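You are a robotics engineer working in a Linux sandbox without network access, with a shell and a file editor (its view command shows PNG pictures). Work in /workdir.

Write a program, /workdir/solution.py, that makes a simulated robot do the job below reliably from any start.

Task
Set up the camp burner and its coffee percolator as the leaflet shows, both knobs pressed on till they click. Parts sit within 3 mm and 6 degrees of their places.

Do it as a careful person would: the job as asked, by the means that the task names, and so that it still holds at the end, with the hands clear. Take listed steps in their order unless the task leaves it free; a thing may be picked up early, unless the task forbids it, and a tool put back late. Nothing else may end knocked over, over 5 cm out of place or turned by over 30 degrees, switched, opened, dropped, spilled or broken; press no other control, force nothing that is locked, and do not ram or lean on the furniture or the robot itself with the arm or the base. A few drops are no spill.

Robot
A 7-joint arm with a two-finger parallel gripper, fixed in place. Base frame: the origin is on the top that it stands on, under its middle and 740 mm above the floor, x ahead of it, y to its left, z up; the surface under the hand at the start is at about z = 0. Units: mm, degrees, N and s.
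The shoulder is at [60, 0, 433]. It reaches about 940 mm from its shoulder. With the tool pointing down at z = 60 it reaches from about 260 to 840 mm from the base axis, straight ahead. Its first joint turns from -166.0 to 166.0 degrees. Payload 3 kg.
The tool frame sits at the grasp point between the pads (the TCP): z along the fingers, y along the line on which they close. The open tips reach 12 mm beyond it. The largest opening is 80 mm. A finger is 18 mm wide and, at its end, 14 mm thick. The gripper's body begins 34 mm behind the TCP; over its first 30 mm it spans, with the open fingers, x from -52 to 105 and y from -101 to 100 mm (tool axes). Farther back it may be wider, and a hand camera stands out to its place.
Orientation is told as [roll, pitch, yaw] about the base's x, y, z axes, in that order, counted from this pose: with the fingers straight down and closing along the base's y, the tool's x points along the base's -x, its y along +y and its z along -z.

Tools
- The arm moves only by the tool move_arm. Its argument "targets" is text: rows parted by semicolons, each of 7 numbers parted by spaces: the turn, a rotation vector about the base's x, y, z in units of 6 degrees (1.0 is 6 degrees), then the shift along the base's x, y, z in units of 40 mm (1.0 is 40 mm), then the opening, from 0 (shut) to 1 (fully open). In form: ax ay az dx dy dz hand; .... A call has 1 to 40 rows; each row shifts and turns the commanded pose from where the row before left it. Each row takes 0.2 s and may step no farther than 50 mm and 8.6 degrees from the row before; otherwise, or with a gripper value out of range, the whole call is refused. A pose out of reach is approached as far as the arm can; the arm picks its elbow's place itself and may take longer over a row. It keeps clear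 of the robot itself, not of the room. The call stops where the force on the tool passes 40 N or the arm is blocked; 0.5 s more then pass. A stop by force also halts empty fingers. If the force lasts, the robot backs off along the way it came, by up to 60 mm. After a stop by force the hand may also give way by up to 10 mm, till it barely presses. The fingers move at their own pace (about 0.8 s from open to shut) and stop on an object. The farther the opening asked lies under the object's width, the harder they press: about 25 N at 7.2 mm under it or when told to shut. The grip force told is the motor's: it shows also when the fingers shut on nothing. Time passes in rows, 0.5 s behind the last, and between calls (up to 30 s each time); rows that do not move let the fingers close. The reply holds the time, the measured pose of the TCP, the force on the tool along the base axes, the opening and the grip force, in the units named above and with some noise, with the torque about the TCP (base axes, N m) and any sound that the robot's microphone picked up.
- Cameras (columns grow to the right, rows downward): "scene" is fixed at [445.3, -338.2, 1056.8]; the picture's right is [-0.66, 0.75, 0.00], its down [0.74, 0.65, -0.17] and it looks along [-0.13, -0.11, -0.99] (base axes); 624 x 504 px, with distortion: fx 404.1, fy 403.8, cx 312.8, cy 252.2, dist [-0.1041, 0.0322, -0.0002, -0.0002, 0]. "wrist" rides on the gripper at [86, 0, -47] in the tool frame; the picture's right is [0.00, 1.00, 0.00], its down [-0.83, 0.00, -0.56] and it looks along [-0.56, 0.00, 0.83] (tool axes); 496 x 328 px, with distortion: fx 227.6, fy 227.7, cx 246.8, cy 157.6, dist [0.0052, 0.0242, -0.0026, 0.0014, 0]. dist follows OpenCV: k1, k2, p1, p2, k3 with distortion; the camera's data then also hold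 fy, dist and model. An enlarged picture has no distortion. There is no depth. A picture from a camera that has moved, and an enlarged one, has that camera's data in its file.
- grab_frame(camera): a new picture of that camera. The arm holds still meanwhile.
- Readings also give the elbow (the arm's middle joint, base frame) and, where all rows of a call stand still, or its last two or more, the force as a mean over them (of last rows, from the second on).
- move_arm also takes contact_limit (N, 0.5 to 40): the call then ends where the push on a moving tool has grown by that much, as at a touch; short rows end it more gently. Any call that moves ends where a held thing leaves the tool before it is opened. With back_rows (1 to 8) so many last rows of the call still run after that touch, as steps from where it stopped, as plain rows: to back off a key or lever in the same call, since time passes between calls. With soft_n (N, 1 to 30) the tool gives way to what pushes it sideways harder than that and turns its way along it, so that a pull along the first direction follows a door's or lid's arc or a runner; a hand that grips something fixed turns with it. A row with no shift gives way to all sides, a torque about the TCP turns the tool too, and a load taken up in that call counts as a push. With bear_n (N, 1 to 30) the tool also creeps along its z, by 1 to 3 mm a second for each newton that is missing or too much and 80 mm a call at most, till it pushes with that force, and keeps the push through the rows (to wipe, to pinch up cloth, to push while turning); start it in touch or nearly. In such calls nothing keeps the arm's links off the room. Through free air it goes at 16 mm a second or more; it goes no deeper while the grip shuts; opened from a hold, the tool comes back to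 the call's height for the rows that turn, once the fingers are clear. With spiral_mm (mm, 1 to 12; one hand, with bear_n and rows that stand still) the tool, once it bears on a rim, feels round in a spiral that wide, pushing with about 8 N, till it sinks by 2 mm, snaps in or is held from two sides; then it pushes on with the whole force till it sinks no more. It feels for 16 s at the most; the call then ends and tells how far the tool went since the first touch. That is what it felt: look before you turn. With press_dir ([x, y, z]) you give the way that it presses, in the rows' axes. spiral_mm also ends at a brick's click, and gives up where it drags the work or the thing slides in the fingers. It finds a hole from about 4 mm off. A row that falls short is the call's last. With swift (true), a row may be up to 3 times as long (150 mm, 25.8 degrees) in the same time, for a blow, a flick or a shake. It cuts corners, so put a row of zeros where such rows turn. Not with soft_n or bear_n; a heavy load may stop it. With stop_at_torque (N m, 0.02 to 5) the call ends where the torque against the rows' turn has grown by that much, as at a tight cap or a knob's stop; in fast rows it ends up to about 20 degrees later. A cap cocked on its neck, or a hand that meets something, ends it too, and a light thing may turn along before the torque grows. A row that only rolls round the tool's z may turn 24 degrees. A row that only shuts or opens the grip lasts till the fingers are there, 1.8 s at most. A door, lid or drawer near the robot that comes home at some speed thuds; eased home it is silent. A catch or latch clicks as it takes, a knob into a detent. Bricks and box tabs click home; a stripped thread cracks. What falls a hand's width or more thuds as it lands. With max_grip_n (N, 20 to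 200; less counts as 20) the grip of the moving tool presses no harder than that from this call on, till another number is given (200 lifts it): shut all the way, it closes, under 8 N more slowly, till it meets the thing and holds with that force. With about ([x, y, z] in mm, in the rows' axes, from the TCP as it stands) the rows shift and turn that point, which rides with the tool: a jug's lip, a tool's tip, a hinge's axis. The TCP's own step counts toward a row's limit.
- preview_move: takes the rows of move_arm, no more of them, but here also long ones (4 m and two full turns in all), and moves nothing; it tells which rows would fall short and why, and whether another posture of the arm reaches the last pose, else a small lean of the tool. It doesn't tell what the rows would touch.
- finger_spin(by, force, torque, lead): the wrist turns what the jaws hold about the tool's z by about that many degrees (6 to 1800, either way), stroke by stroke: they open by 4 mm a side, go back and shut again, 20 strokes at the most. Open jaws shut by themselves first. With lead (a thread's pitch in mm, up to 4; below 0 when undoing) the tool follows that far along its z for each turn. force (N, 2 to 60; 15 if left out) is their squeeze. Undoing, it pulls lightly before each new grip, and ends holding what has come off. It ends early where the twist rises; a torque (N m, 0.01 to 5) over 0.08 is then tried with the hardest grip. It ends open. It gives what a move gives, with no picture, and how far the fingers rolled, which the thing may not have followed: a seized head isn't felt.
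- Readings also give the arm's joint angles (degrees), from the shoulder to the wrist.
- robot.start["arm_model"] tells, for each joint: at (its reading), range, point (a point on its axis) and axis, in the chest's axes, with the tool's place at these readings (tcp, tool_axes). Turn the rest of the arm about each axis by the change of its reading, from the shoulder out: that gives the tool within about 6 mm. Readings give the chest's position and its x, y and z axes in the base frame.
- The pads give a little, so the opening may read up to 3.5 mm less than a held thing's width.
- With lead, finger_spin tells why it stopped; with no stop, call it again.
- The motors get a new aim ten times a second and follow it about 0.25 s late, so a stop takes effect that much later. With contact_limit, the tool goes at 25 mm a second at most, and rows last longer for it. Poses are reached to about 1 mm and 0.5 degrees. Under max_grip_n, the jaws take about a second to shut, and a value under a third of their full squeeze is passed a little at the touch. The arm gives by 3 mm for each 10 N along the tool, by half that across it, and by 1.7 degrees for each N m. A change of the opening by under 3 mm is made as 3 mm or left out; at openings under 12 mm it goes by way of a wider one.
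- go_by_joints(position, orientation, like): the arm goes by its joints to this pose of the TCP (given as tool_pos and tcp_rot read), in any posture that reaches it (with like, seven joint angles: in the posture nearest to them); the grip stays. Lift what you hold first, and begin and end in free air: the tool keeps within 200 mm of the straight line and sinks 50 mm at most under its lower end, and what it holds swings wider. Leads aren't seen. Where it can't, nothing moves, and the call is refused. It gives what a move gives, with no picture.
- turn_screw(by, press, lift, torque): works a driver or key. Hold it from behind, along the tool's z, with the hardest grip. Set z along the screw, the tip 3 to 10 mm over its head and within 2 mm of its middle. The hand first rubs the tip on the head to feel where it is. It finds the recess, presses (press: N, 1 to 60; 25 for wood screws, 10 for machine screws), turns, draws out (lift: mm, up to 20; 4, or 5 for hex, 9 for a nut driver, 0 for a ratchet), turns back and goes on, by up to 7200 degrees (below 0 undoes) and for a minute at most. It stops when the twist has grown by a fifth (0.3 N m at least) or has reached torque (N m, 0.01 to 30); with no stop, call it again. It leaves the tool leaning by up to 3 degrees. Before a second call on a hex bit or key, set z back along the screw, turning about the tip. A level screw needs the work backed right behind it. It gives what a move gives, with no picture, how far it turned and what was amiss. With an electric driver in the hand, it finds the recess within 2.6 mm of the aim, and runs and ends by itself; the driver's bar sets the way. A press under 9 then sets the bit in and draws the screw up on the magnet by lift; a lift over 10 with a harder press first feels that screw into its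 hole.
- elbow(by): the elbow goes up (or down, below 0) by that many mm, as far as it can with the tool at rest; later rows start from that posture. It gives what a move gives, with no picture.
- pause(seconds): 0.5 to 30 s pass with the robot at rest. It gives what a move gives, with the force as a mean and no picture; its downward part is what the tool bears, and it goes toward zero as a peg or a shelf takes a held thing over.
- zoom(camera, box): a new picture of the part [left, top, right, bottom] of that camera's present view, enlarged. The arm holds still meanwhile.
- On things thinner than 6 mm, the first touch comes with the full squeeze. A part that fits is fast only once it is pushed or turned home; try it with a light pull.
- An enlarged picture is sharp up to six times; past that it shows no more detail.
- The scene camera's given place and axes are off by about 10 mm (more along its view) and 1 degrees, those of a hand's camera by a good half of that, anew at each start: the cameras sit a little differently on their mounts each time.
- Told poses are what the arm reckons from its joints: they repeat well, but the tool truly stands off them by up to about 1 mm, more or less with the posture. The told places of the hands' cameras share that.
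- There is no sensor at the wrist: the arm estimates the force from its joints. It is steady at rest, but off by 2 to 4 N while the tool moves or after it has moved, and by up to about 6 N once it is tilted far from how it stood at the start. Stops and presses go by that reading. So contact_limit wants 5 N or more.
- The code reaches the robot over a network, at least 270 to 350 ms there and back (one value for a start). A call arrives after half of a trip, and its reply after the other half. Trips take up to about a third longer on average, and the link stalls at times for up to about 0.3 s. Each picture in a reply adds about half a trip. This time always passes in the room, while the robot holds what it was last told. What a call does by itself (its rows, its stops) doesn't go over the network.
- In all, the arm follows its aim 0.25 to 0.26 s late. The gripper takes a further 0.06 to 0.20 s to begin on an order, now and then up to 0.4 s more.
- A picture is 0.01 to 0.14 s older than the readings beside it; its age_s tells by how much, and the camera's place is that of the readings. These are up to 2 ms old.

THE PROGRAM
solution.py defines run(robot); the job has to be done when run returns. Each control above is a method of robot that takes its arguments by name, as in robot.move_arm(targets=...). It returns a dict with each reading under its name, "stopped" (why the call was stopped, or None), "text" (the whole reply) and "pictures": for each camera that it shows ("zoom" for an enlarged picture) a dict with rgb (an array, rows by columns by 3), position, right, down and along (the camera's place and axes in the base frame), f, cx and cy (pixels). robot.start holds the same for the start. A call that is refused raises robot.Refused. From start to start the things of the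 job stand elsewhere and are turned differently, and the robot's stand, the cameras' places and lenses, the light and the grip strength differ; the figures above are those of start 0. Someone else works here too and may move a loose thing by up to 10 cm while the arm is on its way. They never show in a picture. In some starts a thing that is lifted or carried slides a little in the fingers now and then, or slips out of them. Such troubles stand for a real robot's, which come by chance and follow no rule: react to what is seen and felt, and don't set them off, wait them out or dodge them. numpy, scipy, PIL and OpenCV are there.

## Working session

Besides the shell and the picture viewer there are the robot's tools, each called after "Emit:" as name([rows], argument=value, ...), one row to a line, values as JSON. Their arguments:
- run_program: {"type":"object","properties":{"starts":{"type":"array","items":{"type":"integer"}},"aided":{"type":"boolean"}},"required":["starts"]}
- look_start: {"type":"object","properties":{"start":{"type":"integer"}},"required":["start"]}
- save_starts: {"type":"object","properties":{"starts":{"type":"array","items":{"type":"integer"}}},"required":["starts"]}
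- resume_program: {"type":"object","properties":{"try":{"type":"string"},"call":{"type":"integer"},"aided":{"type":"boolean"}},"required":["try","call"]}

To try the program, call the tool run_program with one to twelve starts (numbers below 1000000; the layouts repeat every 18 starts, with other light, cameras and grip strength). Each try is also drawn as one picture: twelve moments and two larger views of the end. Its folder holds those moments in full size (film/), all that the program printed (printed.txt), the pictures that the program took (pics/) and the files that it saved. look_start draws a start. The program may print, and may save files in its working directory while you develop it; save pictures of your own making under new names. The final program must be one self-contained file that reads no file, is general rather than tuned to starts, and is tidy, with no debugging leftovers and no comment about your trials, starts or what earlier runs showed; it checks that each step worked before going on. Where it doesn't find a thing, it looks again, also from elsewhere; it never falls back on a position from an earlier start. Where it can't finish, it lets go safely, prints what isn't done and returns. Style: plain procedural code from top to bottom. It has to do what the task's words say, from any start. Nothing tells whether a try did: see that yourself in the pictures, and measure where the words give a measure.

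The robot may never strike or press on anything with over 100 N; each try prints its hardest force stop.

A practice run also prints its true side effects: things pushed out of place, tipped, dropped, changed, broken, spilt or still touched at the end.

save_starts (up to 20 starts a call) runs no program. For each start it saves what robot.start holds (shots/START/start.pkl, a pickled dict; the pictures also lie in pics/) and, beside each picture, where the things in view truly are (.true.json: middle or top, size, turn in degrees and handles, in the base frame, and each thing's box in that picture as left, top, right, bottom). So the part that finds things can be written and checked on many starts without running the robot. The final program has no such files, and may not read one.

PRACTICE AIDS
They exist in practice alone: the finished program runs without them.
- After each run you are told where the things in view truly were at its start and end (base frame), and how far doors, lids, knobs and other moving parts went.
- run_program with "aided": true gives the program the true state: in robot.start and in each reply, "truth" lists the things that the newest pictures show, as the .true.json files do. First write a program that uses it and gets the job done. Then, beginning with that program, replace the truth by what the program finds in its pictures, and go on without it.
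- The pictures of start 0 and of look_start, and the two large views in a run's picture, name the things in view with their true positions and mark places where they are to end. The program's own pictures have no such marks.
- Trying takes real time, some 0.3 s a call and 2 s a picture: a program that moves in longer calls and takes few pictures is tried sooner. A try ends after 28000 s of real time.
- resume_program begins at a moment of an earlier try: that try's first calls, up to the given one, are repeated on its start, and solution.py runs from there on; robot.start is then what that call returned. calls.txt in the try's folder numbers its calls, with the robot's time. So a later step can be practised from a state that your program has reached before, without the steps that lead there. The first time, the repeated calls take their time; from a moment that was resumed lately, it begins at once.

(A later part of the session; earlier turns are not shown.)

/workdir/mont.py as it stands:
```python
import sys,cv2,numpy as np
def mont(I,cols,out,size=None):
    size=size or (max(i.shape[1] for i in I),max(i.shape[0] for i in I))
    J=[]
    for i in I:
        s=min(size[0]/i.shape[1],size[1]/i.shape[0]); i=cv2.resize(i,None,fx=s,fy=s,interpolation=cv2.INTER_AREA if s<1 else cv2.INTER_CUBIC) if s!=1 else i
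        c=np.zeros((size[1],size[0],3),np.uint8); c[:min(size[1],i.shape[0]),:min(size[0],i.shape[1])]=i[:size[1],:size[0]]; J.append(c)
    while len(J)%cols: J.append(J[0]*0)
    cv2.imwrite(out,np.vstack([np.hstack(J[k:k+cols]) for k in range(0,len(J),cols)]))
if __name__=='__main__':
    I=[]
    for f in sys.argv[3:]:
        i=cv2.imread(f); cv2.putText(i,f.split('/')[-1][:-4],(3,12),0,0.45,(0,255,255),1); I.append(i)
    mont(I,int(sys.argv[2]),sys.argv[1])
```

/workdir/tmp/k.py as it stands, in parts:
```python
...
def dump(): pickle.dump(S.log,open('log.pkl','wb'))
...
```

Emit:
run_program(starts=[9,12], aided=true)

```text
start 9: the program ran to its end; ended at 181 s after 106 calls; force stops 0; side effects: none; picture: runs/008_start9/film.png
truly, at the start (base frame, mm): camp burner middle [199.0, -480.0, 24.0], turned 88.0 degrees; burner head middle [123.0, -719.0, 21.0], turned 3.0 degrees; burner cap middle [75.0, -800.0, 13.0], turned -27.0 degrees; pot support middle [320.0, -650.0, 35.0], turned 90.0 degrees; pot support middle [270.0, -650.0, 35.0], turned 90.0 degrees; pot support middle [220.0, -650.0, 35.0], turned 90.0 degrees; coffee pot middle [150.0, -293.0, 68.0], turned 120.0 degrees; pump stem middle [94.0, -633.0, 68.0], turned -150.0 degrees; coffee basket middle [215.0, -156.0, 27.0], turned 90.0 degrees; spreader plate middle [311.0, -143.0, 14.0], turned -101.0 degrees; pot lid middle [341.0, -315.0, 19.0], turned 141.0 degrees; gas knob middle [266.0, -799.0, 16.0], turned 69.0 degrees; lid knob middle [221.0, -595.0, 21.0], turned -24.0 degrees; coffee pot board middle [220.0, -248.0, 4.0], turned 90.0 degrees; burner board middle [220.0, -707.0, 12.0], turned 90.0 degrees; percolator leaflet middle [-119.0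, -488.0, 133.0], turned 87.0 degrees
truly, at the end (base frame, mm): camp burner middle [199.0, -480.0, 24.0], turned 88.0 degrees; burner head middle [123.0, -719.0, 21.0], turned 3.0 degrees; burner cap middle [75.0, -800.0, 13.0], turned -27.0 degrees; pot support middle [320.0, -650.0, 35.0], turned 90.0 degrees; pot support middle [270.0, -650.0, 35.0], turned 90.0 degrees; pot support middle [220.0, -650.0, 35.0], turned 90.0 degrees; coffee pot middle [150.0, -293.0, 68.0], turned 120.0 degrees; pump stem middle [94.0, -633.0, 68.0], turned -150.0 degrees; coffee basket middle [215.0, -156.0, 27.0], turned 90.0 degrees; spreader plate middle [311.0, -143.0, 14.0], turned -101.0 degrees; pot lid middle [341.0, -315.0, 19.0], turned 141.0 degrees; gas knob middle [266.0, -799.0, 16.0], turned 69.0 degrees; lid knob middle [221.0, -595.0, 21.0], turned -24.0 degrees; coffee pot board middle [220.0, -248.0, 4.0], turned 90.0 degrees; percolator leaflet middle [-119.0, -488.0, 133.0], turned 87.0 degrees; burner board middle [220.0, -707.0, 12.0], turned 90.0 degrees
] got [-59.3, -19.2, 0.7, 169.2, 0.1, 30.2, 103.9] [ 0.7 -0.1 -0.1] None dt 9.5
jump [ 370. -348.  152.] ikerr 0.0 [-48.  32.  -0. 116.  -0.  65.  -0.] got [-47.4, 32.2, -0.8, 116.3, 0.4, 65.7, -0.3] [-0.1  0.4 -0.3] None dt 5.4
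jump [ 316. -287.  154.] ikerr 0.0 [-48.  12.  -0. 158.  -0.  10.  -0.] got [-47.3, 12.2, -0.6, 157.7, 1.7, 10.3, -1.2] [0.1 0.1 0.5] None dt 4.2
jump [ 313. -340.  154.] ikerr 0.0 [-53.  16.  -0. 151.  -0.  14. -95.] got [-54.0, 15.9, 0.5, 150.5, -0.8, 13.7, -94.4] [ 0.2  0.1 -0.4] None dt 5.1
jump [ 366. -343.  154.] ikerr 0.0 [ -48.   19.   -0.  144.   -0.   17. -180.] got [-49.3, 19.3, 0.8, 143.8, -1.2, 17.0, -179.3] [-0.2 -0.4 -0.5] None dt 4.9
jump [ 433. -419.  153.] ikerr 0.0 [ -48.   39.   -0.  102.   -0.   64. -180.] got [-48.2, 39.3, 0.0, 101.9, -0.1, 63.9, -180.1] [ 0.   0.3 -0.4] None dt 4.1
jump [ 237. -407.  153.] ikerr 0.0 [ -74.   21.    2.  138.   38.   38. -146.] got [-73.3, 20.7, 2.0, 137.9, 37.7, 38.0, -146.3] [-0.2  0.3  0.5] None dt 3.9
jump [ 246. -187.  160.] ikerr 0.0 [-45.   9.  -0. 157.  -0.  48.  -0.] got [-42.8, 8.9, -2.3, 156.7, 0.6, 48.2, -0.8] [-0.1 -0.2  0.1] None dt 6.4
jump [ 313. -254.  161.] ikerr 0.0 [ -45.   14.   -0.  146.   -0.   45. -180.] got [-45.7, 14.4, 0.5, 145.8, -0.3, 44.8, -179.8] [ 0.2 -0.2 -0.2] None dt 7.1
jump [ 117. -254.  161.] ikerr 0.0 [ -85.    2.    2.  167.   38.   33. -164.] got [-77.9, 2.0, -4.7, 167.4, 39.4, 32.6, -164.5] [-0.6  0.7 -0.4] None dt 3.9
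jump [ 215. -295.  161.] ikerr 0.0 [ -67.   11.    1.  152.   15.   41. -169.] got [-67.2, 11.1, 1.6, 151.7, 14.9, 41.4, -169.0] [ 0.2  0.4 -0.1] None dt 3.7
go [ 214.8 -294.4  160.8] err [-0.1  0.   0. ] [0.1 0.2 0.3] None F [-1.4, -1.2, -1.5] w 80.0 0.1 q [-67.3, 11.0, 1.6, 151.8, 15.2, 41.3, -169.1] t 174.0
go [ 214.7 -294.4  160.8] err [0. 0. 0.] [0. 0. 0.] None F [-1.3, -1.2, -1.4] w 80.0 0.1 q [-67.3, 11.0, 1.6, 151.8, 15.2, 41.3, -169.1] t 175.1
go [ 214.7 -294.4  160.8] err [0. 0. 0.] [0. 0. 0.] None F [-1.4, -1.1, -1.5] w 80.0 0.0 q [-67.3, 11.0, 1.6, 151.8, 15.2, 41.3, -169.1] t 176.6
go [ 214.7 -294.4  160.8] err [0. 0. 0.] [0. 0. 0.] None F [-1.4, -1.2, -1.5] w 80.0 0.1 q [-67.3, 11.0, 1.6, 151.8, 15.2, 41.3, -169.1] t 177.7
go [ 214.7 -294.4  160.8] err [0. 0. 0.] [0. 0. 0.] None F [-1.3, -1.2, -1.4] w 15.6 0.1 q [-67.3, 11.1, 1.6, 151.8, 15.2, 41.3, -169.1] t 179.8
go [ 214.7 -294.4  160.8] err [0. 0. 0.] [0. 0. 0.] None F [-1.4, -1.2, -1.5] w 15.6 0.0 q [-67.3, 11.1, 1.6, 151.8, 15.2, 41.3, -169.1] t 180.8

start 12: the program ran to its end; ended at 210 s after 124 calls; force stops 0; side effects: none; picture: runs/008_start12/film.png
truly, at the start (base frame, mm): camp burner middle [162.0, -493.0, 24.0], turned -50.0 degrees; burner head middle [109.0, -308.0, 21.0], turned 135.0 degrees; burner cap middle [-131.0, -339.0, 16.0], turned -62.0 degrees; pot support middle [-16.0, -438.0, 35.0], turned -47.0 degrees; pot support middle [21.0, -404.0, 35.0], turned -47.0 degrees; pot support middle [57.0, -370.0, 35.0], turned -47.0 degrees; coffee pot middle [364.0, -576.0, 68.0], turned -13.0 degrees; pump stem middle [56.0, -243.0, 68.0], turned 16.0 degrees; coffee basket middle [420.0, -717.0, 27.0], turned -43.0 degrees; spreader plate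 middle [303.0, -758.0, 14.0], turned 12.0 degrees; pot lid middle [230.0, -653.0, 19.0], turned -142.0 degrees; gas knob middle [-72.0, -305.0, 16.0], turned 172.0 degrees; lid knob middle [6.0, -191.0, 21.0], turned -35.0 degrees; percolator leaflet middle [423.0, -266.0, 133.0], turned -34.0 degrees; burner board middle [18.0, -328.0, 12.0], turned -47.0 degrees
truly, at the end (base frame, mm): camp burner middle [162.0, -493.0, 24.0], turned -50.0 degrees; burner head middle [109.0, -308.0, 21.0], turned 135.0 degrees; burner cap middle [-131.0, -339.0, 16.0], turned -62.0 degrees; pot support middle [-16.0, -438.0, 35.0], turned -47.0 degrees; pot support middle [21.0, -404.0, 35.0], turned -47.0 degrees; pot support middle [57.0, -370.0, 35.0], turned -47.0 degrees; coffee pot middle [364.0, -576.0, 68.0], turned -13.0 degrees; pump stem middle [56.0, -243.0, 68.0], turned 16.0 degrees; coffee basket middle [420.0, -717.0, 27.0], turned -43.0 degrees; spreader plate middle [303.0, -758.0, 14.0], turned 12.0 degrees; pot lid middle [230.0, -653.0, 19.0], turned -142.0 degrees; gas knob middle [-72.0, -305.0, 16.0], turned 172.0 degrees; lid knob middle [6.0, -191.0, 21.0], turned -35.0 degrees; burner board middle [18.0, -328.0, 12.0], turned -47.0 degrees; yellow cloth middle [-185.0, -203.0, 19.0], its own corners [[-194.0, -200.0, 1.0], [-120.0, -259.0, 6.0], [-112.0, -245.0, 23.0], [-290.0, -203.0, 1.0]], 29% lying open
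.8, 10.1, 0.7, 155.0, 15.3, 39.1, -170.5] [-0.1 -0.5 -0. ] None dt 3.6
jump [  55. -286.  231.] ikerr 0.0 [-91.  -1.   0. 153.   0.  62.   0.] got [-97.8, -1.4, 6.8, 153.2, 0.2, 62.1, -0.4] [-0.2 -0.3 -0.5] None dt 7.0
jump [  53. -414.  221.] ikerr 0.0 [ -91.   12.    0.  136.    0.   58. -180.] got [-90.1, 11.8, -0.9, 135.6, 0.5, 57.6, -180.3] [0.  0.6 0.3] None dt 7.3
jump [-115. -240.  221.] ikerr 0.0 [-135.   -7.    1.  163.   26.   45. -154.] got [-129.9, -7.3, -3.6, 162.7, 25.8, 44.9, -154.0] [-0.2  0.4  0. ] None dt 4.2
jump [ -67. -362.  221.] ikerr 0.0 [-114.    7.    1.  143.   12.   54. -166.] got [-117.1, 7.1, 4.2, 143.0, 11.1, 53.5, -165.6] [ 0.1 -0.6 -0.4] None dt 3.7
jump [  57. -414.  168.] ikerr 0.0 [-90.  24.   0. 128.   0.  62.  -0.] got [-87.6, 23.8, -2.8, 128.2, 1.5, 62.0, -1.3] [ 0.1  0.3 -0.1] None dt 7.1
jump [  57. -332.  170.] ikerr 0.0 [-90.   4.   0. 167.   0.   9.   0.] got [-90.6, 3.6, 0.3, 167.4, 0.5, 8.8, -0.4] [ 0.3 -0.2  0.4] None dt 4.1
jump [  19. -370.  170.] ikerr 0.0 [-96.   8.   0. 160.   0.  12. -96.] got [-98.6, 7.6, 2.0, 160.4, -1.4, 12.0, -95.0] [ 0.3 -0.1  0.4] None dt 5.2
jump [  57. -408.  170.] ikerr 0.0 [ -90.   11.    0.  154.    0.   15. -180.] got [-91.6, 11.2, 1.0, 154.0, -0.8, 14.7, -179.4] [ 0.1 -0.3  0.2] None dt 5.0
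jump [  56. -509.  169.] ikerr 0.0 [ -90.   30.    0.  115.    0.   59. -180.] got [-91.4, 30.5, 0.9, 115.1, -0.4, 59.4, -179.8] [-0.2 -0.4 -0.3] None dt 4.1
jump [ -82. -369.  169.] ikerr 0.0 [-118.   13.    2.  147.   38.   38. -149.] got [-116.1, 13.3, -0.2, 146.8, 38.5, 37.8, -150.0] [-0.3  0.5  0.1] None dt 4.1
go [ -82.1 -368.4  169. ] err [ 0.3 -0.4 -0.1] [-0.1  0.  -0.2] None F [-0.8, 2.2, -0.6] w 79.9 0.2 q [-116.0, 13.3, -0.2, 146.7, 38.4, 37.9, -150.1] t 201.8
go [ -81.8 -368.8  168.9] err [0. 0. 0.] [0. 0. 0.] None F [-0.7, 2.3, -0.6] w 79.9 0.0 q [-116.0, 13.3, -0.2, 146.7, 38.4, 37.9, -150.1] t 202.8
go [ -81.8 -368.8  168.9] err [0. 0. 0.] [0. 0. 0.] None F [-0.7, 2.2, -0.6] w 79.9 0.0 q [-116.0, 13.3, -0.2, 146.7, 38.4, 37.9, -150.1] t 204.6
go [ -81.8 -368.8  168.9] err [0. 0. 0.] [0. 0. 0.] None F [-0.8, 2.3, -0.7] w 79.9 0.0 q [-116.0, 13.3, -0.2, 146.7, 38.4, 37.9, -150.1] t 205.6
go [ -81.8 -368.8  168.9] err [0. 0. 0.] [0. 0. 0.] None F [-0.7, 2.3, -0.6] w 15.6 0.1 q [-116.0, 13.4, -0.2, 146.7, 38.4, 37.9, -150.1] t 207.8
go [ -81.8 -368.8  168.9] err [0. 0. 0.] [0. 0. 0.] None F [-0.7, 2.2, -0.7] w 15.6 0.1 q [-116.0, 13.4, -0.2, 146.7, 38.4, 37.9, -150.1] t 209.0
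```

```bash
cd /workdir; cat > dev/vis0.py <<'E'
import numpy as np, cv2
from scipy.spatial.transform import Rotation as Rot
def rv(v): return Rot.from_rotvec(np.radians(v)).as_matrix()
GRID=4.0
def raster(polygon):
    polygon=np.array(polygon,float); low=polygon.min(0)-1
    size=np.ceil((polygon.max(0)+1-low)*GRID).astype(int)
    mask=np.zeros(size[::-1],np.uint8)
    cv2.fillPoly(mask,[np.round((polygon-low)*GRID*16).astype(np.int32)],1,shift=4)
    return low,cv2.erode(mask,np.ones((3,3),np.uint8))>0
def covered(shape,a,b):
    low,mask=shape
    i=np.clip((a-low[0])*GRID+0.5,0,mask.shape[1]-1).astype(np.int32); j=np.clip((b-low[1])*GRID+0.5,0,mask.shape[0]-1).astype(np.int32)
    return mask[j,i]
def turned(profile,creases=None,at=(0,0,0),sides=None,hides=True):
    profile=np.array(profile,float)
    if creases is None: creases=[i for i,p in enumerate(profile) if p[0]>0]
    if sides is None: sides=range(len(profile)-1)
    closed=np.vstack([profile,[[0,profile[-1,1]],[0,profile[0,1]]]]) if profile[0,0]>0 and profile[-1,0]>0 and 0 else profile.copy()
    closed[closed[:,0]==0,0]=-1
    return dict(kind='turned',profile=profile,creases=creases,sides=sides,at=np.array(at,float),axes=np.eye(3),shape=raster(closed),hides=hides)
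def slab(polygon,half,at=(0,0,0),axes=np.eye(3),edges=True,hides=True):
    return dict(kind='slab',polygon=np.array(polygon,float),half=half,at=np.array(at,float),axes=np.array(axes),shape=raster(polygon),edges=edges,hides=hides)
def lines(segments,at=(0,0,0),axes=np.eye(3)):
    return dict(kind='lines',segments=np.array(segments,float),at=np.array(at,float),axes=np.array(axes),hides=False)
def loop(points): return [(points[i-1],points[i]) for i in range(len(points))]
def along(a,b,step):
    n=int(np.linalg.norm(b-a)/step+0.63); t=(np.arange(n)[:,None]+0.5)/max(n,1)
    return a+t*(b-a),np.tile((b-a)/max(np.linalg.norm(b-a),1e-9),(n,1))
def outline(model,eye,step):
    XS,TS,ID=[],[],[]
    for k,s in enumerate(model):
        e=(eye-s['at'])@s['axes']; out=[]; segs=[]
        if s['kind']=='turned':
            P=s['profile']
            for i in s['creases']:
                n=max(12,int(2*np.pi*P[i,0]/step+0.63)); a=np.arange(n)*2*np.pi/n; c,d=np.cos(a),np.sin(a)
                out.append((np.stack([P[i,0]*c,P[i,0]*d,np.full(n,P[i,1])],1),np.stack([-d,c,0*c],1)))
            for i in s['sides']:
                (r0,z0),(r1,z1)=P[i],P[i+1]
                if abs(z1-z0)<1e-6: continue
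                c=(r0+(r1-r0)*(e[2]-z0)/(z1-z0))/max(np.hypot(e[0],e[1]),1e-9)
                if abs(c)<1:
                    for a in np.arctan2(e[1],e[0])+np.arccos(c)*np.array([1,-1]):
                        segs.append(np.array([[r0*np.cos(a),r0*np.sin(a),z0],[r1*np.cos(a),r1*np.sin(a),z1]]))
        elif s['kind']=='slab' and s['edges']:
            A=np.insert(s['polygon'],1,s['half'],1); B=np.insert(s['polygon'],1,-s['half'],1)
            segs=loop(A)+loop(B)+list(zip(A,B))
        elif s['kind']=='lines': segs=s['segments']
        out+=[along(a,b,step) for a,b in segs]
        for j,(X,T) in enumerate(out): XS.append(X@s['axes'].T+s['at']); TS.append(T@s['axes'].T); ID.append(np.full(len(X),k*100+j))
    return np.vstack(XS),np.vstack(TS),np.concatenate(ID)
STEPS=np.concatenate([np.arange(0.3,6,0.45),np.arange(6,40,1.0),np.arange(40,140,2.0)]).astype('f4')
def hidden(model,X,eye):
    d=eye-X; d/=np.linalg.norm(d,axis=1)[:,None]; hit=np.zeros(len(X),bool)
    for s in model:
        if not s['hides']: continue
        o=((X-s['at'])@s['axes']).astype('f4'); u=(d@s['axes']).astype('f4')
        x,y,z=[o[:,i,None]+u[:,i,None]*STEPS for i in range(3)]
        hit|=(covered(s['shape'],np.hypot(x,y),z) if s['kind']=='turned' else covered(s['shape'],x,z)&(np.abs(y)<s['half']-0.2)).any(1)
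    return hit
def project(view,X):
    c=(X-view['eye'])@view['axes']; return c[...,:2]/c[...,2:]*view['f']+view['c'],c[...,2]
def edge_search(img,uv,n,reach):
    k=int(np.ceil(reach))+2; s=np.arange(-k,k+1,dtype='f4'); t=np.stack([-n[:,1],n[:,0]],1); prof=0
    for o in (-1.5,0,1.5):
        m=(uv[:,None]+n[:,None]*s[:,None]+t[:,None]*o).astype('f4'); prof=prof+cv2.remap(img,m[...,0],m[...,1],cv2.INTER_LINEAR,borderMode=cv2.BORDER_REPLICATE)/3
    g=np.linalg.norm(prof[:,2:]-prof[:,:-2],axis=2)/2
    mid=g[:,1:-1]; peak=(mid>=g[:,:-2])&(mid>g[:,2:])&(mid>1.5)
    merit=peak*np.minimum(mid,12)*np.exp(-0.5*(s[2:-2]/(0.6*reach))**2)
    j=merit.argmax(1); i=np.arange(len(j)); a,b,c=g[i,j],g[i,j+1],g[i,j+2]
    off=s[2:-2][j]+0.5*(a-c)/np.minimum(a-2*b+c,-1e-6)
    ok=merit[i,j]>0
    return np.where(ok,off,0),np.where(ok,np.minimum(b/8,1),0)
E
cat > dev/dims.py <<'E'
import sys,pickle; sys.path[:0]=['/workdir','/workdir/dev']
from vis0 import *
from mont import mont
from scipy.optimize import least_squares
def rect(a,b,z): return loop(np.array([[-a,-b,z],[a,-b,z],[a,b,z],[-a,b,z]]))
def burner(d):
    m=[turned([(0,0),(72,0),(72,d['h1']),(d['rt'],d['ht']),(0,d['ht'])],creases=[1,3],sides=[1]),
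       turned([(d['ro'],d['ht']),(d['ro'],d['hr']),(d['rc'],d['hr']),(d['ri'],d['hr']-d['ch']),(d['ri'],d['ht'])],creases=[0,1,2,3]),
       turned([(0,d['vb']),(d['vr'],d['vb']),(d['vr'],d['vc']),(d['sr'],d['vc']),(d['sr'],d['st']),(0,d['st'])],at=(0,-d['vy'],0),creases=[1,2,3,4])]
    for a in (90,210,330):
        A=rv([0,0,a]); at=A@[d['sx'],0,0]
        m+=[slab([(-d['sa'],d['ht']),(d['sa'],d['ht']),(d['sa'],d['hs']),(-d['sa'],d['hs'])],d['sb'],at,A),lines(rect(d['ia']+d['c2'],d['ib']+d['c2'],d['hs']),at,A)]
    m.append(slab([(-16,0),(16,0),(16,d['vb']),(-16,d['vb'])],20,(0,-88,0),edges=False))
    return m
MODELS={'camp burner':(burner,dict(h1=22.,rt=64.,ht=34.,ro=13.,hr=48.,rc=10.5,ri=9.,ch=1.5,vb=22.,vr=7.,vc=24.,sr=3.,st=34.,vy=90.,sx=50.,sa=11.5,sb=6.,hs=48.,ia=7.5,ib=2.5,c2=1.5))}
def load(run):
    L=pickle.load(open(f'/workdir/runs/{run}/log.pkl','rb'))
    for l in L:
        p=l['pic']; l['img']=cv2.GaussianBlur(p['rgb'].astype('f4'),(0,0),0.9); l['C']=np.stack([p['right'],p['down'],p['along']],1); u,_,v=np.linalg.svd(l['C']); l['C']=u@v; l['run']=run
    return L
def view(l,dl):
    p=l['pic']; return dict(eye=p['position']+l['C']@dl[:3],axes=l['C']@rv(dl[3:]),f=p['f'],c=np.array([p['cx'],p['cy']]),img=l['img'])
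def draw(v,model,R,t,step=1.0,sc=2):
    e=(v['eye']-t)@R; X,T,I=outline(model,e,step); ok=~hidden(model,X,e); uv,_=project(v,X[ok]@R.T+t)
    im=cv2.resize(np.clip(v['img'],0,255).astype('u1')[:,:,::-1],None,fx=sc,fy=sc,interpolation=cv2.INTER_CUBIC)
    for a in uv: cv2.circle(im,tuple(np.round((a*sc+(sc-1)/2)*16).astype(int).clip(-99999,99999)),14,(0,255,0),-1,cv2.LINE_AA,4)
    return im
E
cat > tmp/t1.py <<'E'
import sys; sys.path.insert(0,'/workdir/dev')
from dims import *
L=[l for l in load('008_start9') if l['name']=='camp burner']; print(len(L))
m=burner(MODELS['camp burner'][1]); I=[]
for l in L:
    R=rv([0,0,l['T']['yaw']]); t=np.array(l['T']['centre'])+R@[0,18,-24]
    I.append(draw(view(l,np.zeros(6)),m,R,t,sc=1))
mont(I,4,'/workdir/tmp/a.png',(420,278))
E
python3 tmp/t1.py
```

```text
18
```

View /workdir/tmp/a.png

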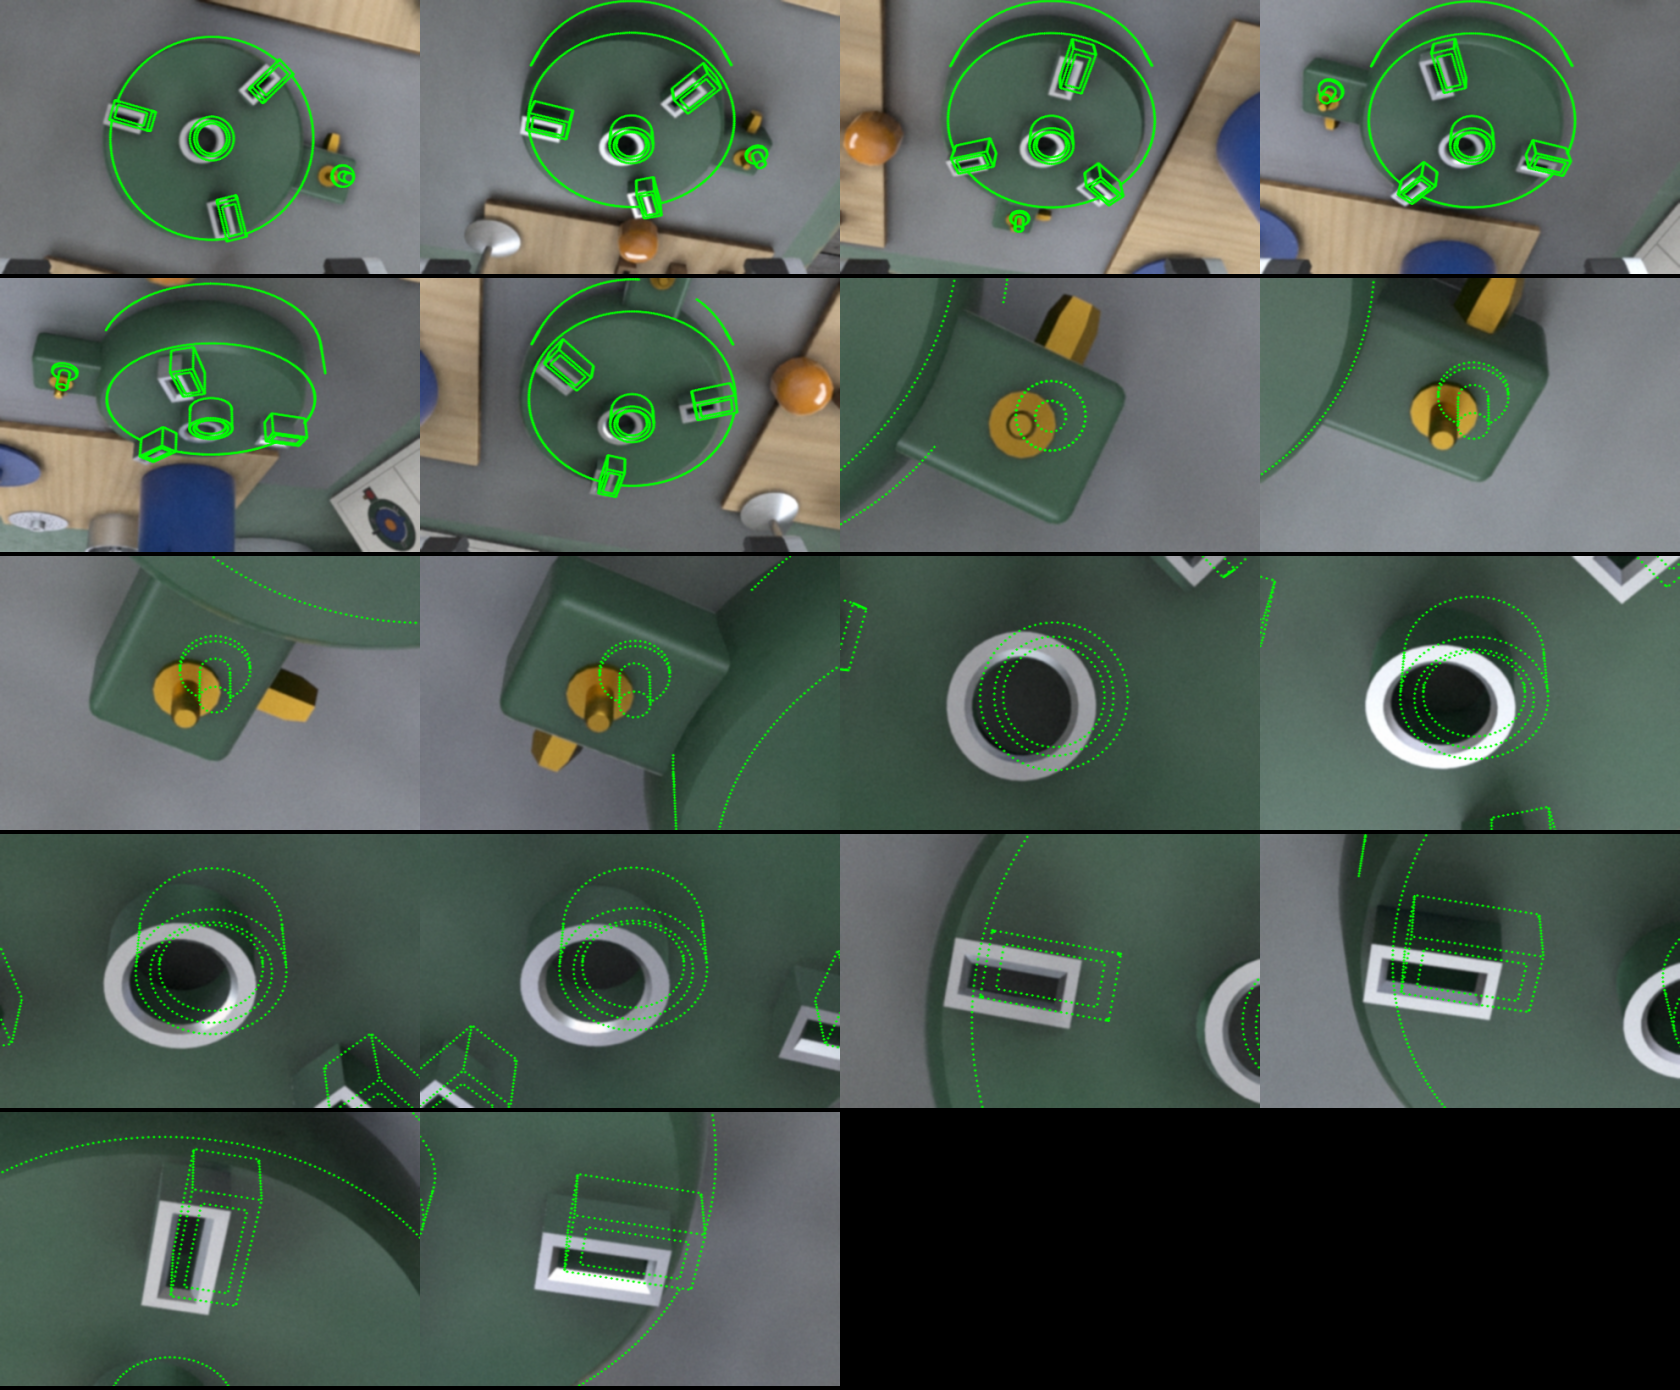

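```bash
cd /workdir; cat >> dev/vis0.py <<'E'
def edge_maps(img,blur):
    gx=cv2.Sobel(img,cv2.CV_32F,1,0,scale=1/8); gy=cv2.Sobel(img,cv2.CV_32F,0,1,scale=1/8)
    xx,xy,yy=(gx*gx).sum(2),(gx*gy).sum(2),(gy*gy).sum(2); maps=[]
    for a in np.arange(12)*np.pi/12:
        c,s=np.float32(np.cos(a)),np.float32(np.sin(a)); across=np.sqrt(np.abs(c*c*xx+2*c*s*xy+s*s*yy)); alongside=np.sqrt(np.abs(s*s*xx-2*c*s*xy+c*c*yy))
        e=np.maximum(across-2*alongside-0.5,0); maps.append(cv2.GaussianBlur(e/(e+4),(0,0),blur))
    return np.array(maps)
def image_edges(v,X,T):
    uv,z=project(v,X); t=project(v,X+0.05*T)[0]-uv; t/=np.maximum(np.linalg.norm(t,axis=1),1e-9)[:,None]
    return uv,np.stack([-t[:,1],t[:,0]],1),z
def best_shift(maps,uv,n,reach):
    h,w=maps.shape[1:]; P=np.pad(maps,((0,0),(2*reach,2*reach),(2*reach,2*reach)))
    o=np.round(np.arctan2(n[:,1],n[:,0])*12/np.pi).astype(int)%12; tot=np.zeros((2*reach+1,)*2,'f4')
    for (u,v),k in zip(np.round(uv).astype(int),o):
        if -reach<=u<w+reach and -reach<=v<h+reach: tot+=P[k,v+reach:v+3*reach+1,u+reach:u+3*reach+1]
    j,i=np.unravel_index(tot.argmax(),tot.shape); return np.array([i-reach,j-reach]),tot.max()/len(uv)
E
cat >> dev/dims.py <<'E'
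def joint(L,build,D,free,poses,deltas,fitdelta,reaches=(2.0,1.5,1.0,0.7,0.5,0.4,0.35),shift=10,pfree=(1,1,0,0,0,1),slack=0.25,zoomR=None):
    runs=sorted(poses); D=dict(D); sl=np.zeros((len(L),3)); m=build(D)
    def V(i,dl=None,s=None):
        v=view(L[i],deltas[L[i]['run']] if dl is None else dl); v['eye']=v['eye']+(sl[i] if s is None else s); return v
    steps=[]
    for i,l in enumerate(L):
        v=V(i); R,t=poses[l['run']]; e=(v['eye']-t)@R; z=np.linalg.norm(e); steps.append(max(0.8,5*z/v['f'])); X,T,_=outline(m,e,steps[i]); ok=~hidden(m,X,e)
        if shift:
            uv,n,zz=image_edges(v,X[ok]@R.T+t,T[ok]@R.T); d,sc=best_shift(edge_maps(v['img'],0.5*v['f']/z),uv,n,int(shift*v['f']/z)); sl[i]=-v['axes'][:,:2]@d*np.median(zz)/v['f']
    for it,reach in enumerate(reaches):
        m=build(D); ms=[build({**D,k:D[k]+1e-4}) for k in free]; nP=len(free)+12*len(runs)+3*len(L); H=np.zeros((nP,nP)); g=np.zeros(nP); st={}
        for i,l in enumerate(L):
            v=V(i); R,t=poses[l['run']]; e=(v['eye']-t)@R; X,T,ID=outline(m,e,steps[i]); W=X@R.T+t; uv,n,z=image_edges(v,W,T@R.T); h,w=v['img'].shape[:2]
            ok=~hidden(m,X,e)&(uv.min(1)>4)&(uv[:,0]<w-4)&(uv[:,1]<h-4); mm=np.median(z)/v['f']
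            X,W,uv,n,ID=X[ok],W[ok],uv[ok],n[ok],ID[ok]; rp=max(1.5,reach/mm); off,wt=edge_search(v['img'],uv,n,rp); wt=wt/(1+(off/(rp/3))**2)
            for k in set(ID): st.setdefault(k//100*100+k%100,[]).extend(zip((off*mm)[ID==k],wt[ID==k]))
            J=np.zeros((len(X),nP)); dd=lambda v2,W2,eps: ((project(v2,W2)[0]-uv)*n).sum(1)/eps
            for a,m2 in enumerate(ms):
                X2=outline(m2,e,steps[i])[0]
                if len(X2)==len(ok): J[:,a]=dd(v,X2[ok]@R.T+t,1e-4)
            b=len(free)+12*runs.index(l['run'])
            for a in range(6):
                u=np.eye(6)[a]*1e-3; J[:,b+a]=dd(v,X@(rv(u[3:])@R).T+t+u[:3],1e-3)*pfree[a]; J[:,b+6+a]=dd(V(i,deltas[l['run']]+u),W,1e-3)*fitdelta
            b=len(free)+12*len(runs)+3*i
            for a in range(3): J[:,b+a]=dd(V(i,None,sl[i]+np.eye(3)[a]*1e-3),W,1e-3)
            wt=wt/(rp*0.7)**2*0.3; H+=J.T@(J*wt[:,None]); g+=J.T@(off*wt); H[b:b+3,b:b+3]+=np.eye(3)/slack**2; g[b:b+3]-=sl[i]/slack**2
        H+=np.eye(nP)*np.where(np.arange(nP)<len(free),0.5,0.01); x=np.linalg.solve(H,g)
        for a,k in enumerate(free): D[k]+=x[a]
        for r,run in enumerate(runs):
            y=x[len(free)+12*r:][:12]; poses[run]=(rv(y[3:6])@poses[run][0],poses[run][1]+y[:3]); deltas[run]=deltas[run]+y[6:]
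        sl+=x[len(free)+12*len(runs):].reshape(-1,3)
    print({k:round(float(D[k]),2) for k in D}); print('slack rms',sl.std(0).round(2),'max',np.abs(sl).max().round(2))
    print('edge quality',{int(k):round(float(np.mean([w for o,w in s])),2) for k,s in sorted(st.items()) if k%100<12 and k<400 and len(s)>20})
    return D,[V(i) for i in range(len(L))]
E
cat > tmp/t1.py <<'E'
import sys; sys.path.insert(0,'/workdir/dev')
from dims import *
import dims
np.set_printoptions(suppress=True,precision=2)
L=[l for r in ('008_start9','008_start12') for l in load(r) if l['name']=='camp burner']
def burner(d):
    m=[turned([(0,0),(d['r0'],0),(d['r1'],d['h1']),(d['rt'],d['ht']),(0,d['ht'])],creases=[2,3],sides=[]),
       turned([(d['ro'],d['ht']),(d['ro'],d['hr']),(d['rc'],d['hr']),(d['ri'],d['hr']-d['ch']),(d['ri'],d['ht'])],creases=[1,2,3],sides=[]),
       turned([(0,d['vb']),(d['vr'],d['vb']),(d['vr'],d['vc']),(d['sr'],d['vc']),(d['sr'],d['st']),(0,d['st'])],at=(0,-d['vy'],0),creases=[2,4],sides=[3])]
    for a in (90,210,330):
        A=rv([0,0,a]); at=A@[d['sx'],0,0]
        m+=[lines(rect(d['sa'],d['sb'],d['hs'])+rect(d['ia']+d['c2'],d['ib']+d['c2'],d['hs'])+rect(d['ia'],d['ib'],d['hs']-d['c3']),at,A)]
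    m.append(slab([(-16,0),(16,0),(16,d['vb']),(-16,d['vb'])],20,(0,-88,0),edges=False))
    return m
D=dict(r0=66.,r1=72.,h1=20.,rt=66.,ht=34.,ro=13.,hr=48.,rc=10.3,ri=8.8,ch=1.5,vb=26.,vr=7.,vc=27.,sr=2.5,st=38.,vy=90.,sx=50.,sa=11.5,sb=6.,hs=48.,ia=7.5,ib=2.3,c2=1.5,c3=1.5)
poses={}
for l in L:
    R=rv([0,0,l['T']['yaw']]); poses[l['run']]=(R,np.array(l['T']['centre'])+R@[0,18,-24])
print(poses)
deltas={r:np.zeros(6) for r in poses}
D,V=joint(L,burner,D,[k for k in D if k not in('r0','vb')],poses,deltas,1,reaches=(2,2,1.5,1,1,.7,.5,.4,.35))
print(deltas,{r:(p[1],np.degrees(np.arctan2(p[0][1,0],p[0][0,0]))) for r,p in poses.items()})
pickle.dump(deltas,open('/workdir/tmp/deltas.pkl','wb'))
mont([draw(V[i],burner(D),*poses[L[i]['run']],step=2) for i in (19,22,25,29,33,35)],3,'/workdir/tmp/a.png',(620,410))
E
time python3 tmp/t1.py
```

```text
{'008_start9': (array([[ 0.03, -1.  ,  0.  ],
       [ 1.  ,  0.03,  0.  ],
       [ 0.  ,  0.  ,  1.  ]]), array([ 181.01, -479.37,    0.  ])), '008_start12': (array([[ 0.64,  0.77,  0.  ],
       [-0.77,  0.64, -0.  ],
       [-0.  ,  0.  ,  1.  ]]), array([ 175.79, -481.43,    0.  ]))}
{'r0': 66.0, 'r1': 72.4, 'h1': 16.42, 'rt': 66.3, 'ht': 32.41, 'ro': 13.75, 'hr': 47.88, 'rc': 10.44, 'ri': 9.24, 'ch': 1.56, 'vb': 26.0, 'vr': 6.86, 'vc': 25.91, 'sr': 2.48, 'st': 35.67, 'vy': 90.21, 'sx': 50.47, 'sa': 11.78, 'sb': 6.45, 'hs': 47.85, 'ia': 8.24, 'ib': 2.35, 'c2': 1.35, 'c3': 2.11}
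slack rms [0.18 0.12 0.08] max 0.53
edge quality {0: 0.11, 1: 0.2, 100: 0.52, 101: 0.44, 102: 0.54, 200: 0.41, 201: 0.27, 202: 0.31, 203: 0.32, 300: 0.24, 301: 0.74, 302: 0.42, 303: 0.78, 304: 0.32, 305: 0.56, 306: 0.42, 307: 0.78, 308: 0.37, 309: 0.78, 310: 0.43, 311: 0.71}
{'008_start9': array([ 7.4 , -4.07, -5.18, -0.48, -0.26,  0.22]), '008_start12': array([ 3.42,  1.1 , -1.22, -0.18,  0.16,  0.11])} {'008_start9': (array([ 181.02, -478.47,    0.  ]), np.float64(88.00414231956215)), '008_start12': (array([ 176.3 , -481.56,    0.  ]), np.float64(-50.26077504531195))}
real	0m13.346s
user	0m24.313s
sys	0m0.250s
```

View /workdir/tmp/a.png

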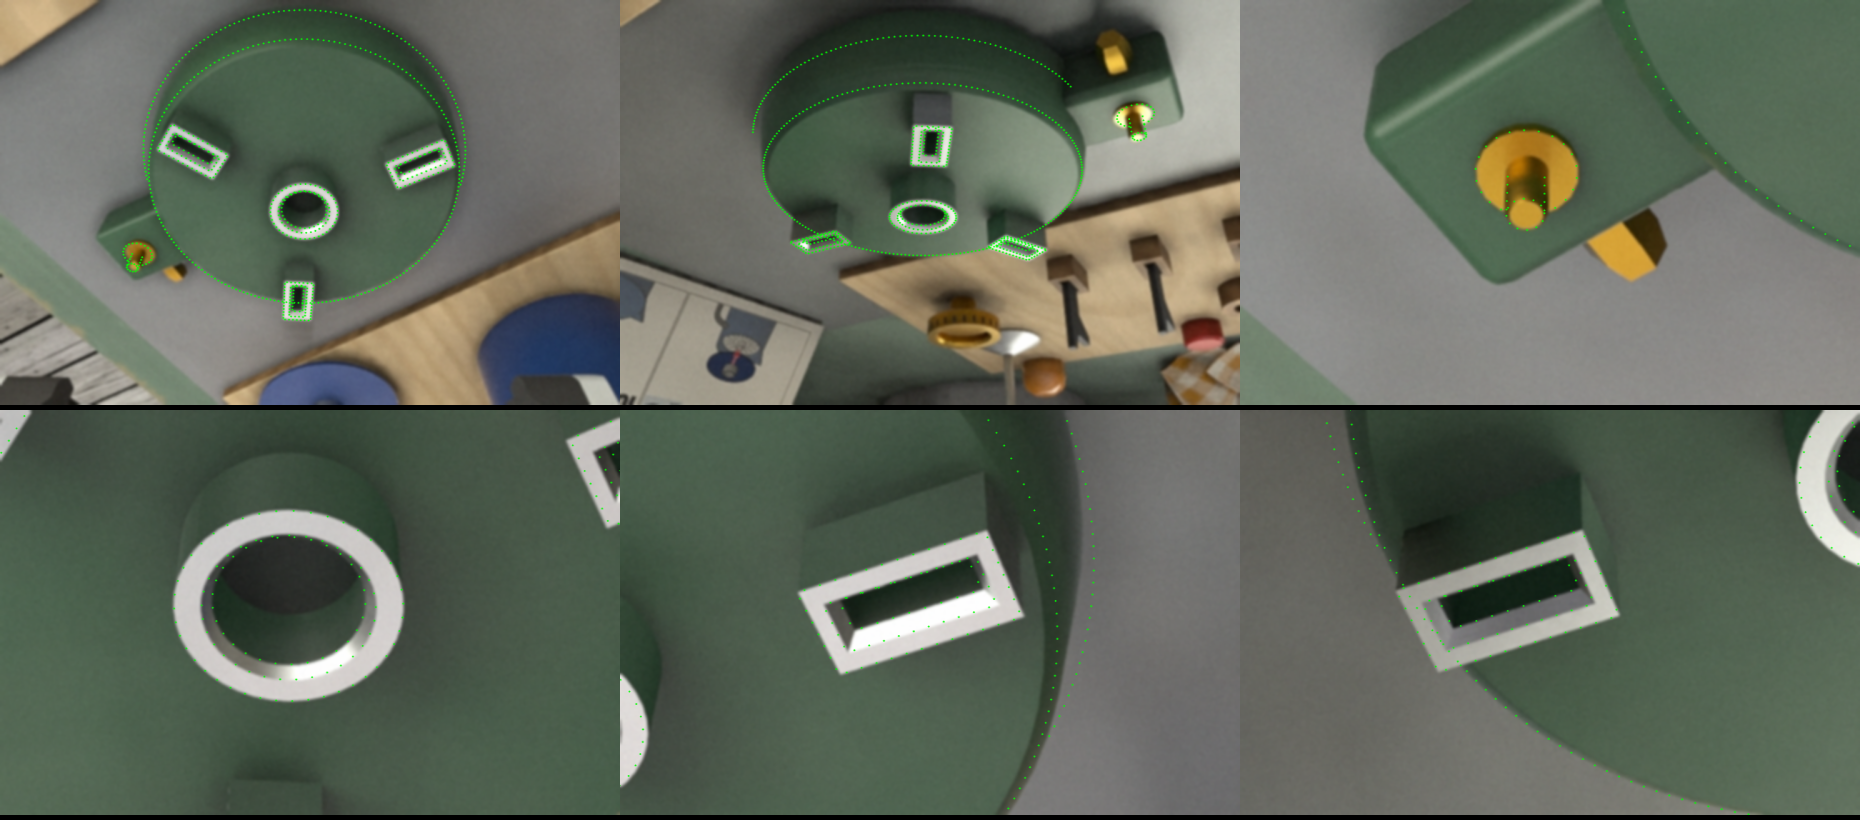

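```bash
cd /workdir; export OMP_NUM_THREADS=1 OPENBLAS_NUM_THREADS=1; cat > tmp/t2.py <<'E'
import sys; sys.path.insert(0,'/workdir/dev')
src=open('/workdir/tmp/t1.py').read().split('poses={}')[0]; exec(src)
D.update({'ro': 13.75, 'hr': 47.88, 'rc': 10.44, 'ri': 9.24, 'ch': 1.56, 'vb': 24.0, 'vr': 6.86, 'vc': 25.91, 'sr': 2.48, 'st': 35.67, 'vy': 90.21, 'sx': 50.47, 'sa': 11.78, 'sb': 6.45, 'hs': 47.85, 'ia': 8.24, 'ib': 2.35, 'c2': 1.35, 'c3': 2.11})
for gam in (1,2.2):
  for l in L: l['img']=cv2.GaussianBlur(255*(l['pic']['rgb'].astype('f4')/255)**gam,(0,0),0.9)
  for big in (0,1):
    poses={'008_start9':(rv([0,0,88]),np.array([181.02,-478.47,0])),'008_start12':(rv([0,0,-50.26]),np.array([176.3,-481.56,0]))}
    deltas=pickle.load(open('/workdir/tmp/deltas.pkl','rb'))
    print(gam,big); joint([l for l in L if (l['pic']['f']>900)==big],lambda d:burner(d)[1:],D,[k for k in D if k not in('r0','vb','r1','h1','rt','ht')],poses,deltas,0,reaches=(1,.7,.5,.4,.35),shift=0)
E
python3 tmp/t2.py | grep -v edge | sed "s/'//g; s/r0.*ro:/ro:/"
```

```text
1 0
{ro: 13.84, hr: 47.86, rc: 10.24, ri: 9.17, ch: 1.63, vb: 24.0, vr: 6.87, vc: 25.92, sr: 2.35, st: 35.51, vy: 89.08, sx: 50.15, sa: 12.03, sb: 6.55, hs: 47.79, ia: 8.38, ib: 2.29, c2: 1.24, c3: 2.14}
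slack rms [0.07 0.11 0.1 ] max 0.26
1 1
{ro: 13.74, hr: 47.73, rc: 10.49, ri: 9.25, ch: 1.49, vb: 24.0, vr: 6.81, vc: 26.14, sr: 2.55, st: 35.38, vy: 90.37, sx: 50.37, sa: 11.79, sb: 6.41, hs: 47.72, ia: 8.21, ib: 2.36, c2: 1.37, c3: 2.11}
slack rms [0.18 0.09 0.08] max 0.35
2.2 0
{ro: 13.7, hr: 47.83, rc: 10.39, ri: 9.43, ch: 1.66, vb: 24.0, vr: 6.75, vc: 25.98, sr: 2.27, st: 35.48, vy: 89.07, sx: 50.21, sa: 11.93, sb: 6.42, hs: 47.79, ia: 8.6, ib: 2.55, c2: 1.15, c3: 2.14}
slack rms [0.07 0.11 0.1 ] max 0.28
2.2 1
{ro: 13.7, hr: 47.72, rc: 10.51, ri: 9.32, ch: 1.54, vb: 24.0, vr: 6.76, vc: 26.18, sr: 2.4, st: 35.49, vy: 90.38, sx: 50.39, sa: 11.75, sb: 6.37, hs: 47.71, ia: 8.27, ib: 2.42, c2: 1.35, c3: 2.1}
slack rms [0.18 0.09 0.08] max 0.35
```

```bash
cd /workdir; export OMP_NUM_THREADS=1 OPENBLAS_NUM_THREADS=1; cat > tmp/t2.py <<'E'
import sys; sys.path.insert(0,'/workdir/dev')
src=open('/workdir/tmp/t1.py').read().split('poses={}')[0]; exec(src)
D.update({'ro': 13.7, 'hr': 47.88, 'rc': 10.5, 'ri': 9.3, 'ch': 1.56, 'vb': 24.0, 'vr': 6.8, 'vc': 26, 'sr': 2.4, 'st': 35.5, 'vy': 90, 'sx': 50.3, 'sa': 11.75, 'sb': 6.4, 'hs': 47.85, 'ia': 8.3, 'ib': 2.4, 'c2': 1.35, 'c3': 2.11})
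for l in L: l['img']=cv2.GaussianBlur(255*(l['pic']['rgb'].astype('f4')/255)**2.2,(0,0),0.9)
for run in ('008_start9','008_start12'):
  for big in (0,1):
    poses={'008_start9':(rv([0,0,88]),np.array([181.02,-478.47,0])),'008_start12':(rv([0,0,-50.26]),np.array([176.3,-481.56,0]))}
    poses={run:poses[run]}
    deltas=pickle.load(open('/workdir/tmp/deltas.pkl','rb'))
    LL=[l for l in L if (l['pic']['f']>900)==big and l['run']==run]
    D2,V=joint(LL,lambda d:burner(d)[1:],D,['vy','sx','hs','hr','vc','st','ro'],poses,deltas,0,reaches=(1,1,.7,.5,.4,.35),shift=0)
    print(run,big,poses[run][1])
    if not big and run.endswith('2'):
        I=[]
        for v,l in zip(V,LL):
            v['img']=l['pic']['rgb'].astype('f4'); uv,_=project(v,poses[run][0]@[0,-90,30]+poses[run][1]); u=(uv*6).astype(int); I.append(draw(v,burner(D2),*poses[run],step=1,sc=6)[max(0,u[1]-130):u[1]+130,max(0,u[0]-130):u[0]+130]); print(uv,l['pic']['f'],l['pic']['cx'],l['pic']['cy'],l['pic']['rgb'].shape)
        mont([i for i in I if i.size],6,'/workdir/tmp/a.png')
E
python3 tmp/t2.py | grep -v edge | sed "s/'//g; s/r0.*ro:/ro:/"; python3 -c "
import pickle
for s in (0,3,9,12): print({k:v for k,v in pickle.load(open(f'shots/{s}/start.pkl','rb'))['pictures']['wrist'].items() if k in ('f','fy','cx','cy','dist')})"
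```

```text
{ro: 13.55, hr: 47.81, rc: 10.5, ri: 9.3, ch: 1.56, vb: 24.0, vr: 6.8, vc: 25.34, sr: 2.4, st: 34.64, vy: 89.09, sx: 49.35, sa: 11.75, sb: 6.4, hs: 47.74, ia: 8.3, ib: 2.4, c2: 1.35, c3: 2.11}
slack rms [0.06 0.06 0.11] max 0.24
008_start9 0 [ 181.1  -478.53    0.  ]
{ro: 13.52, hr: 47.49, rc: 10.5, ri: 9.3, ch: 1.56, vb: 24.0, vr: 6.8, vc: 26.46, sr: 2.4, st: 35.52, vy: 90.04, sx: 50.79, sa: 11.75, sb: 6.4, hs: 47.46, ia: 8.3, ib: 2.4, c2: 1.35, c3: 2.11}
slack rms [0.09 0.12 0.06] max 0.21
008_start9 1 [ 181.22 -478.52    0.  ]
{ro: 13.83, hr: 47.81, rc: 10.5, ri: 9.3, ch: 1.56, vb: 24.0, vr: 6.8, vc: 26.06, sr: 2.4, st: 35.62, vy: 88.97, sx: 50.27, sa: 11.75, sb: 6.4, hs: 47.79, ia: 8.3, ib: 2.4, c2: 1.35, c3: 2.11}
slack rms [0.08 0.12 0.05] max 0.18
008_start12 0 [ 176.27 -481.58    0.  ]
[ 96.31 231.83] 437.3 248.1 161.8 (324, 496, 3)
[108.05 207.27] 440.0 250.0 162.8 (324, 496, 3)
[148.66  -3.18] 437.6 250.9 163.6 (324, 496, 3)
[406.07  79.83] 440.0 250.0 162.8 (324, 496, 3)
[412.95  98.98] 551.3 249.1 163.1 (324, 496, 3)
[140.41  38.94] 551.3 247.9 163.1 (324, 496, 3)
{ro: 13.78, hr: 47.95, rc: 10.5, ri: 9.3, ch: 1.56, vb: 24.0, vr: 6.8, vc: 25.86, sr: 2.4, st: 35.39, vy: 90.32, sx: 50.12, sa: 11.75, sb: 6.4, hs: 48.04, ia: 8.3, ib: 2.4, c2: 1.35, c3: 2.11}
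slack rms [0.25 0.12 0.07] max 0.47
008_start12 1 [ 176.48 -481.43    0.  ]
{'f': 227.6, 'cx': 246.8, 'cy': 157.6, 'fy': 227.7, 'dist': array([ 0.0052,  0.0242, -0.0026,  0.0014,  0.    ])}
{'f': 227.6, 'cx': 246.8, 'cy': 157.6, 'fy': 227.7, 'dist': array([ 0.0052,  0.0242, -0.0026,  0.0014,  0.    ])}
{'f': 227.6, 'cx': 246.8, 'cy': 157.6, 'fy': 227.7, 'dist': array([ 0.0052,  0.0242, -0.0026,  0.0014,  0.    ])}
{'f': 227.6, 'cx': 246.8, 'cy': 157.6, 'fy': 227.7, 'dist': array([ 0.0052,  0.0242, -0.0026,  0.0014,  0.    ])}
```

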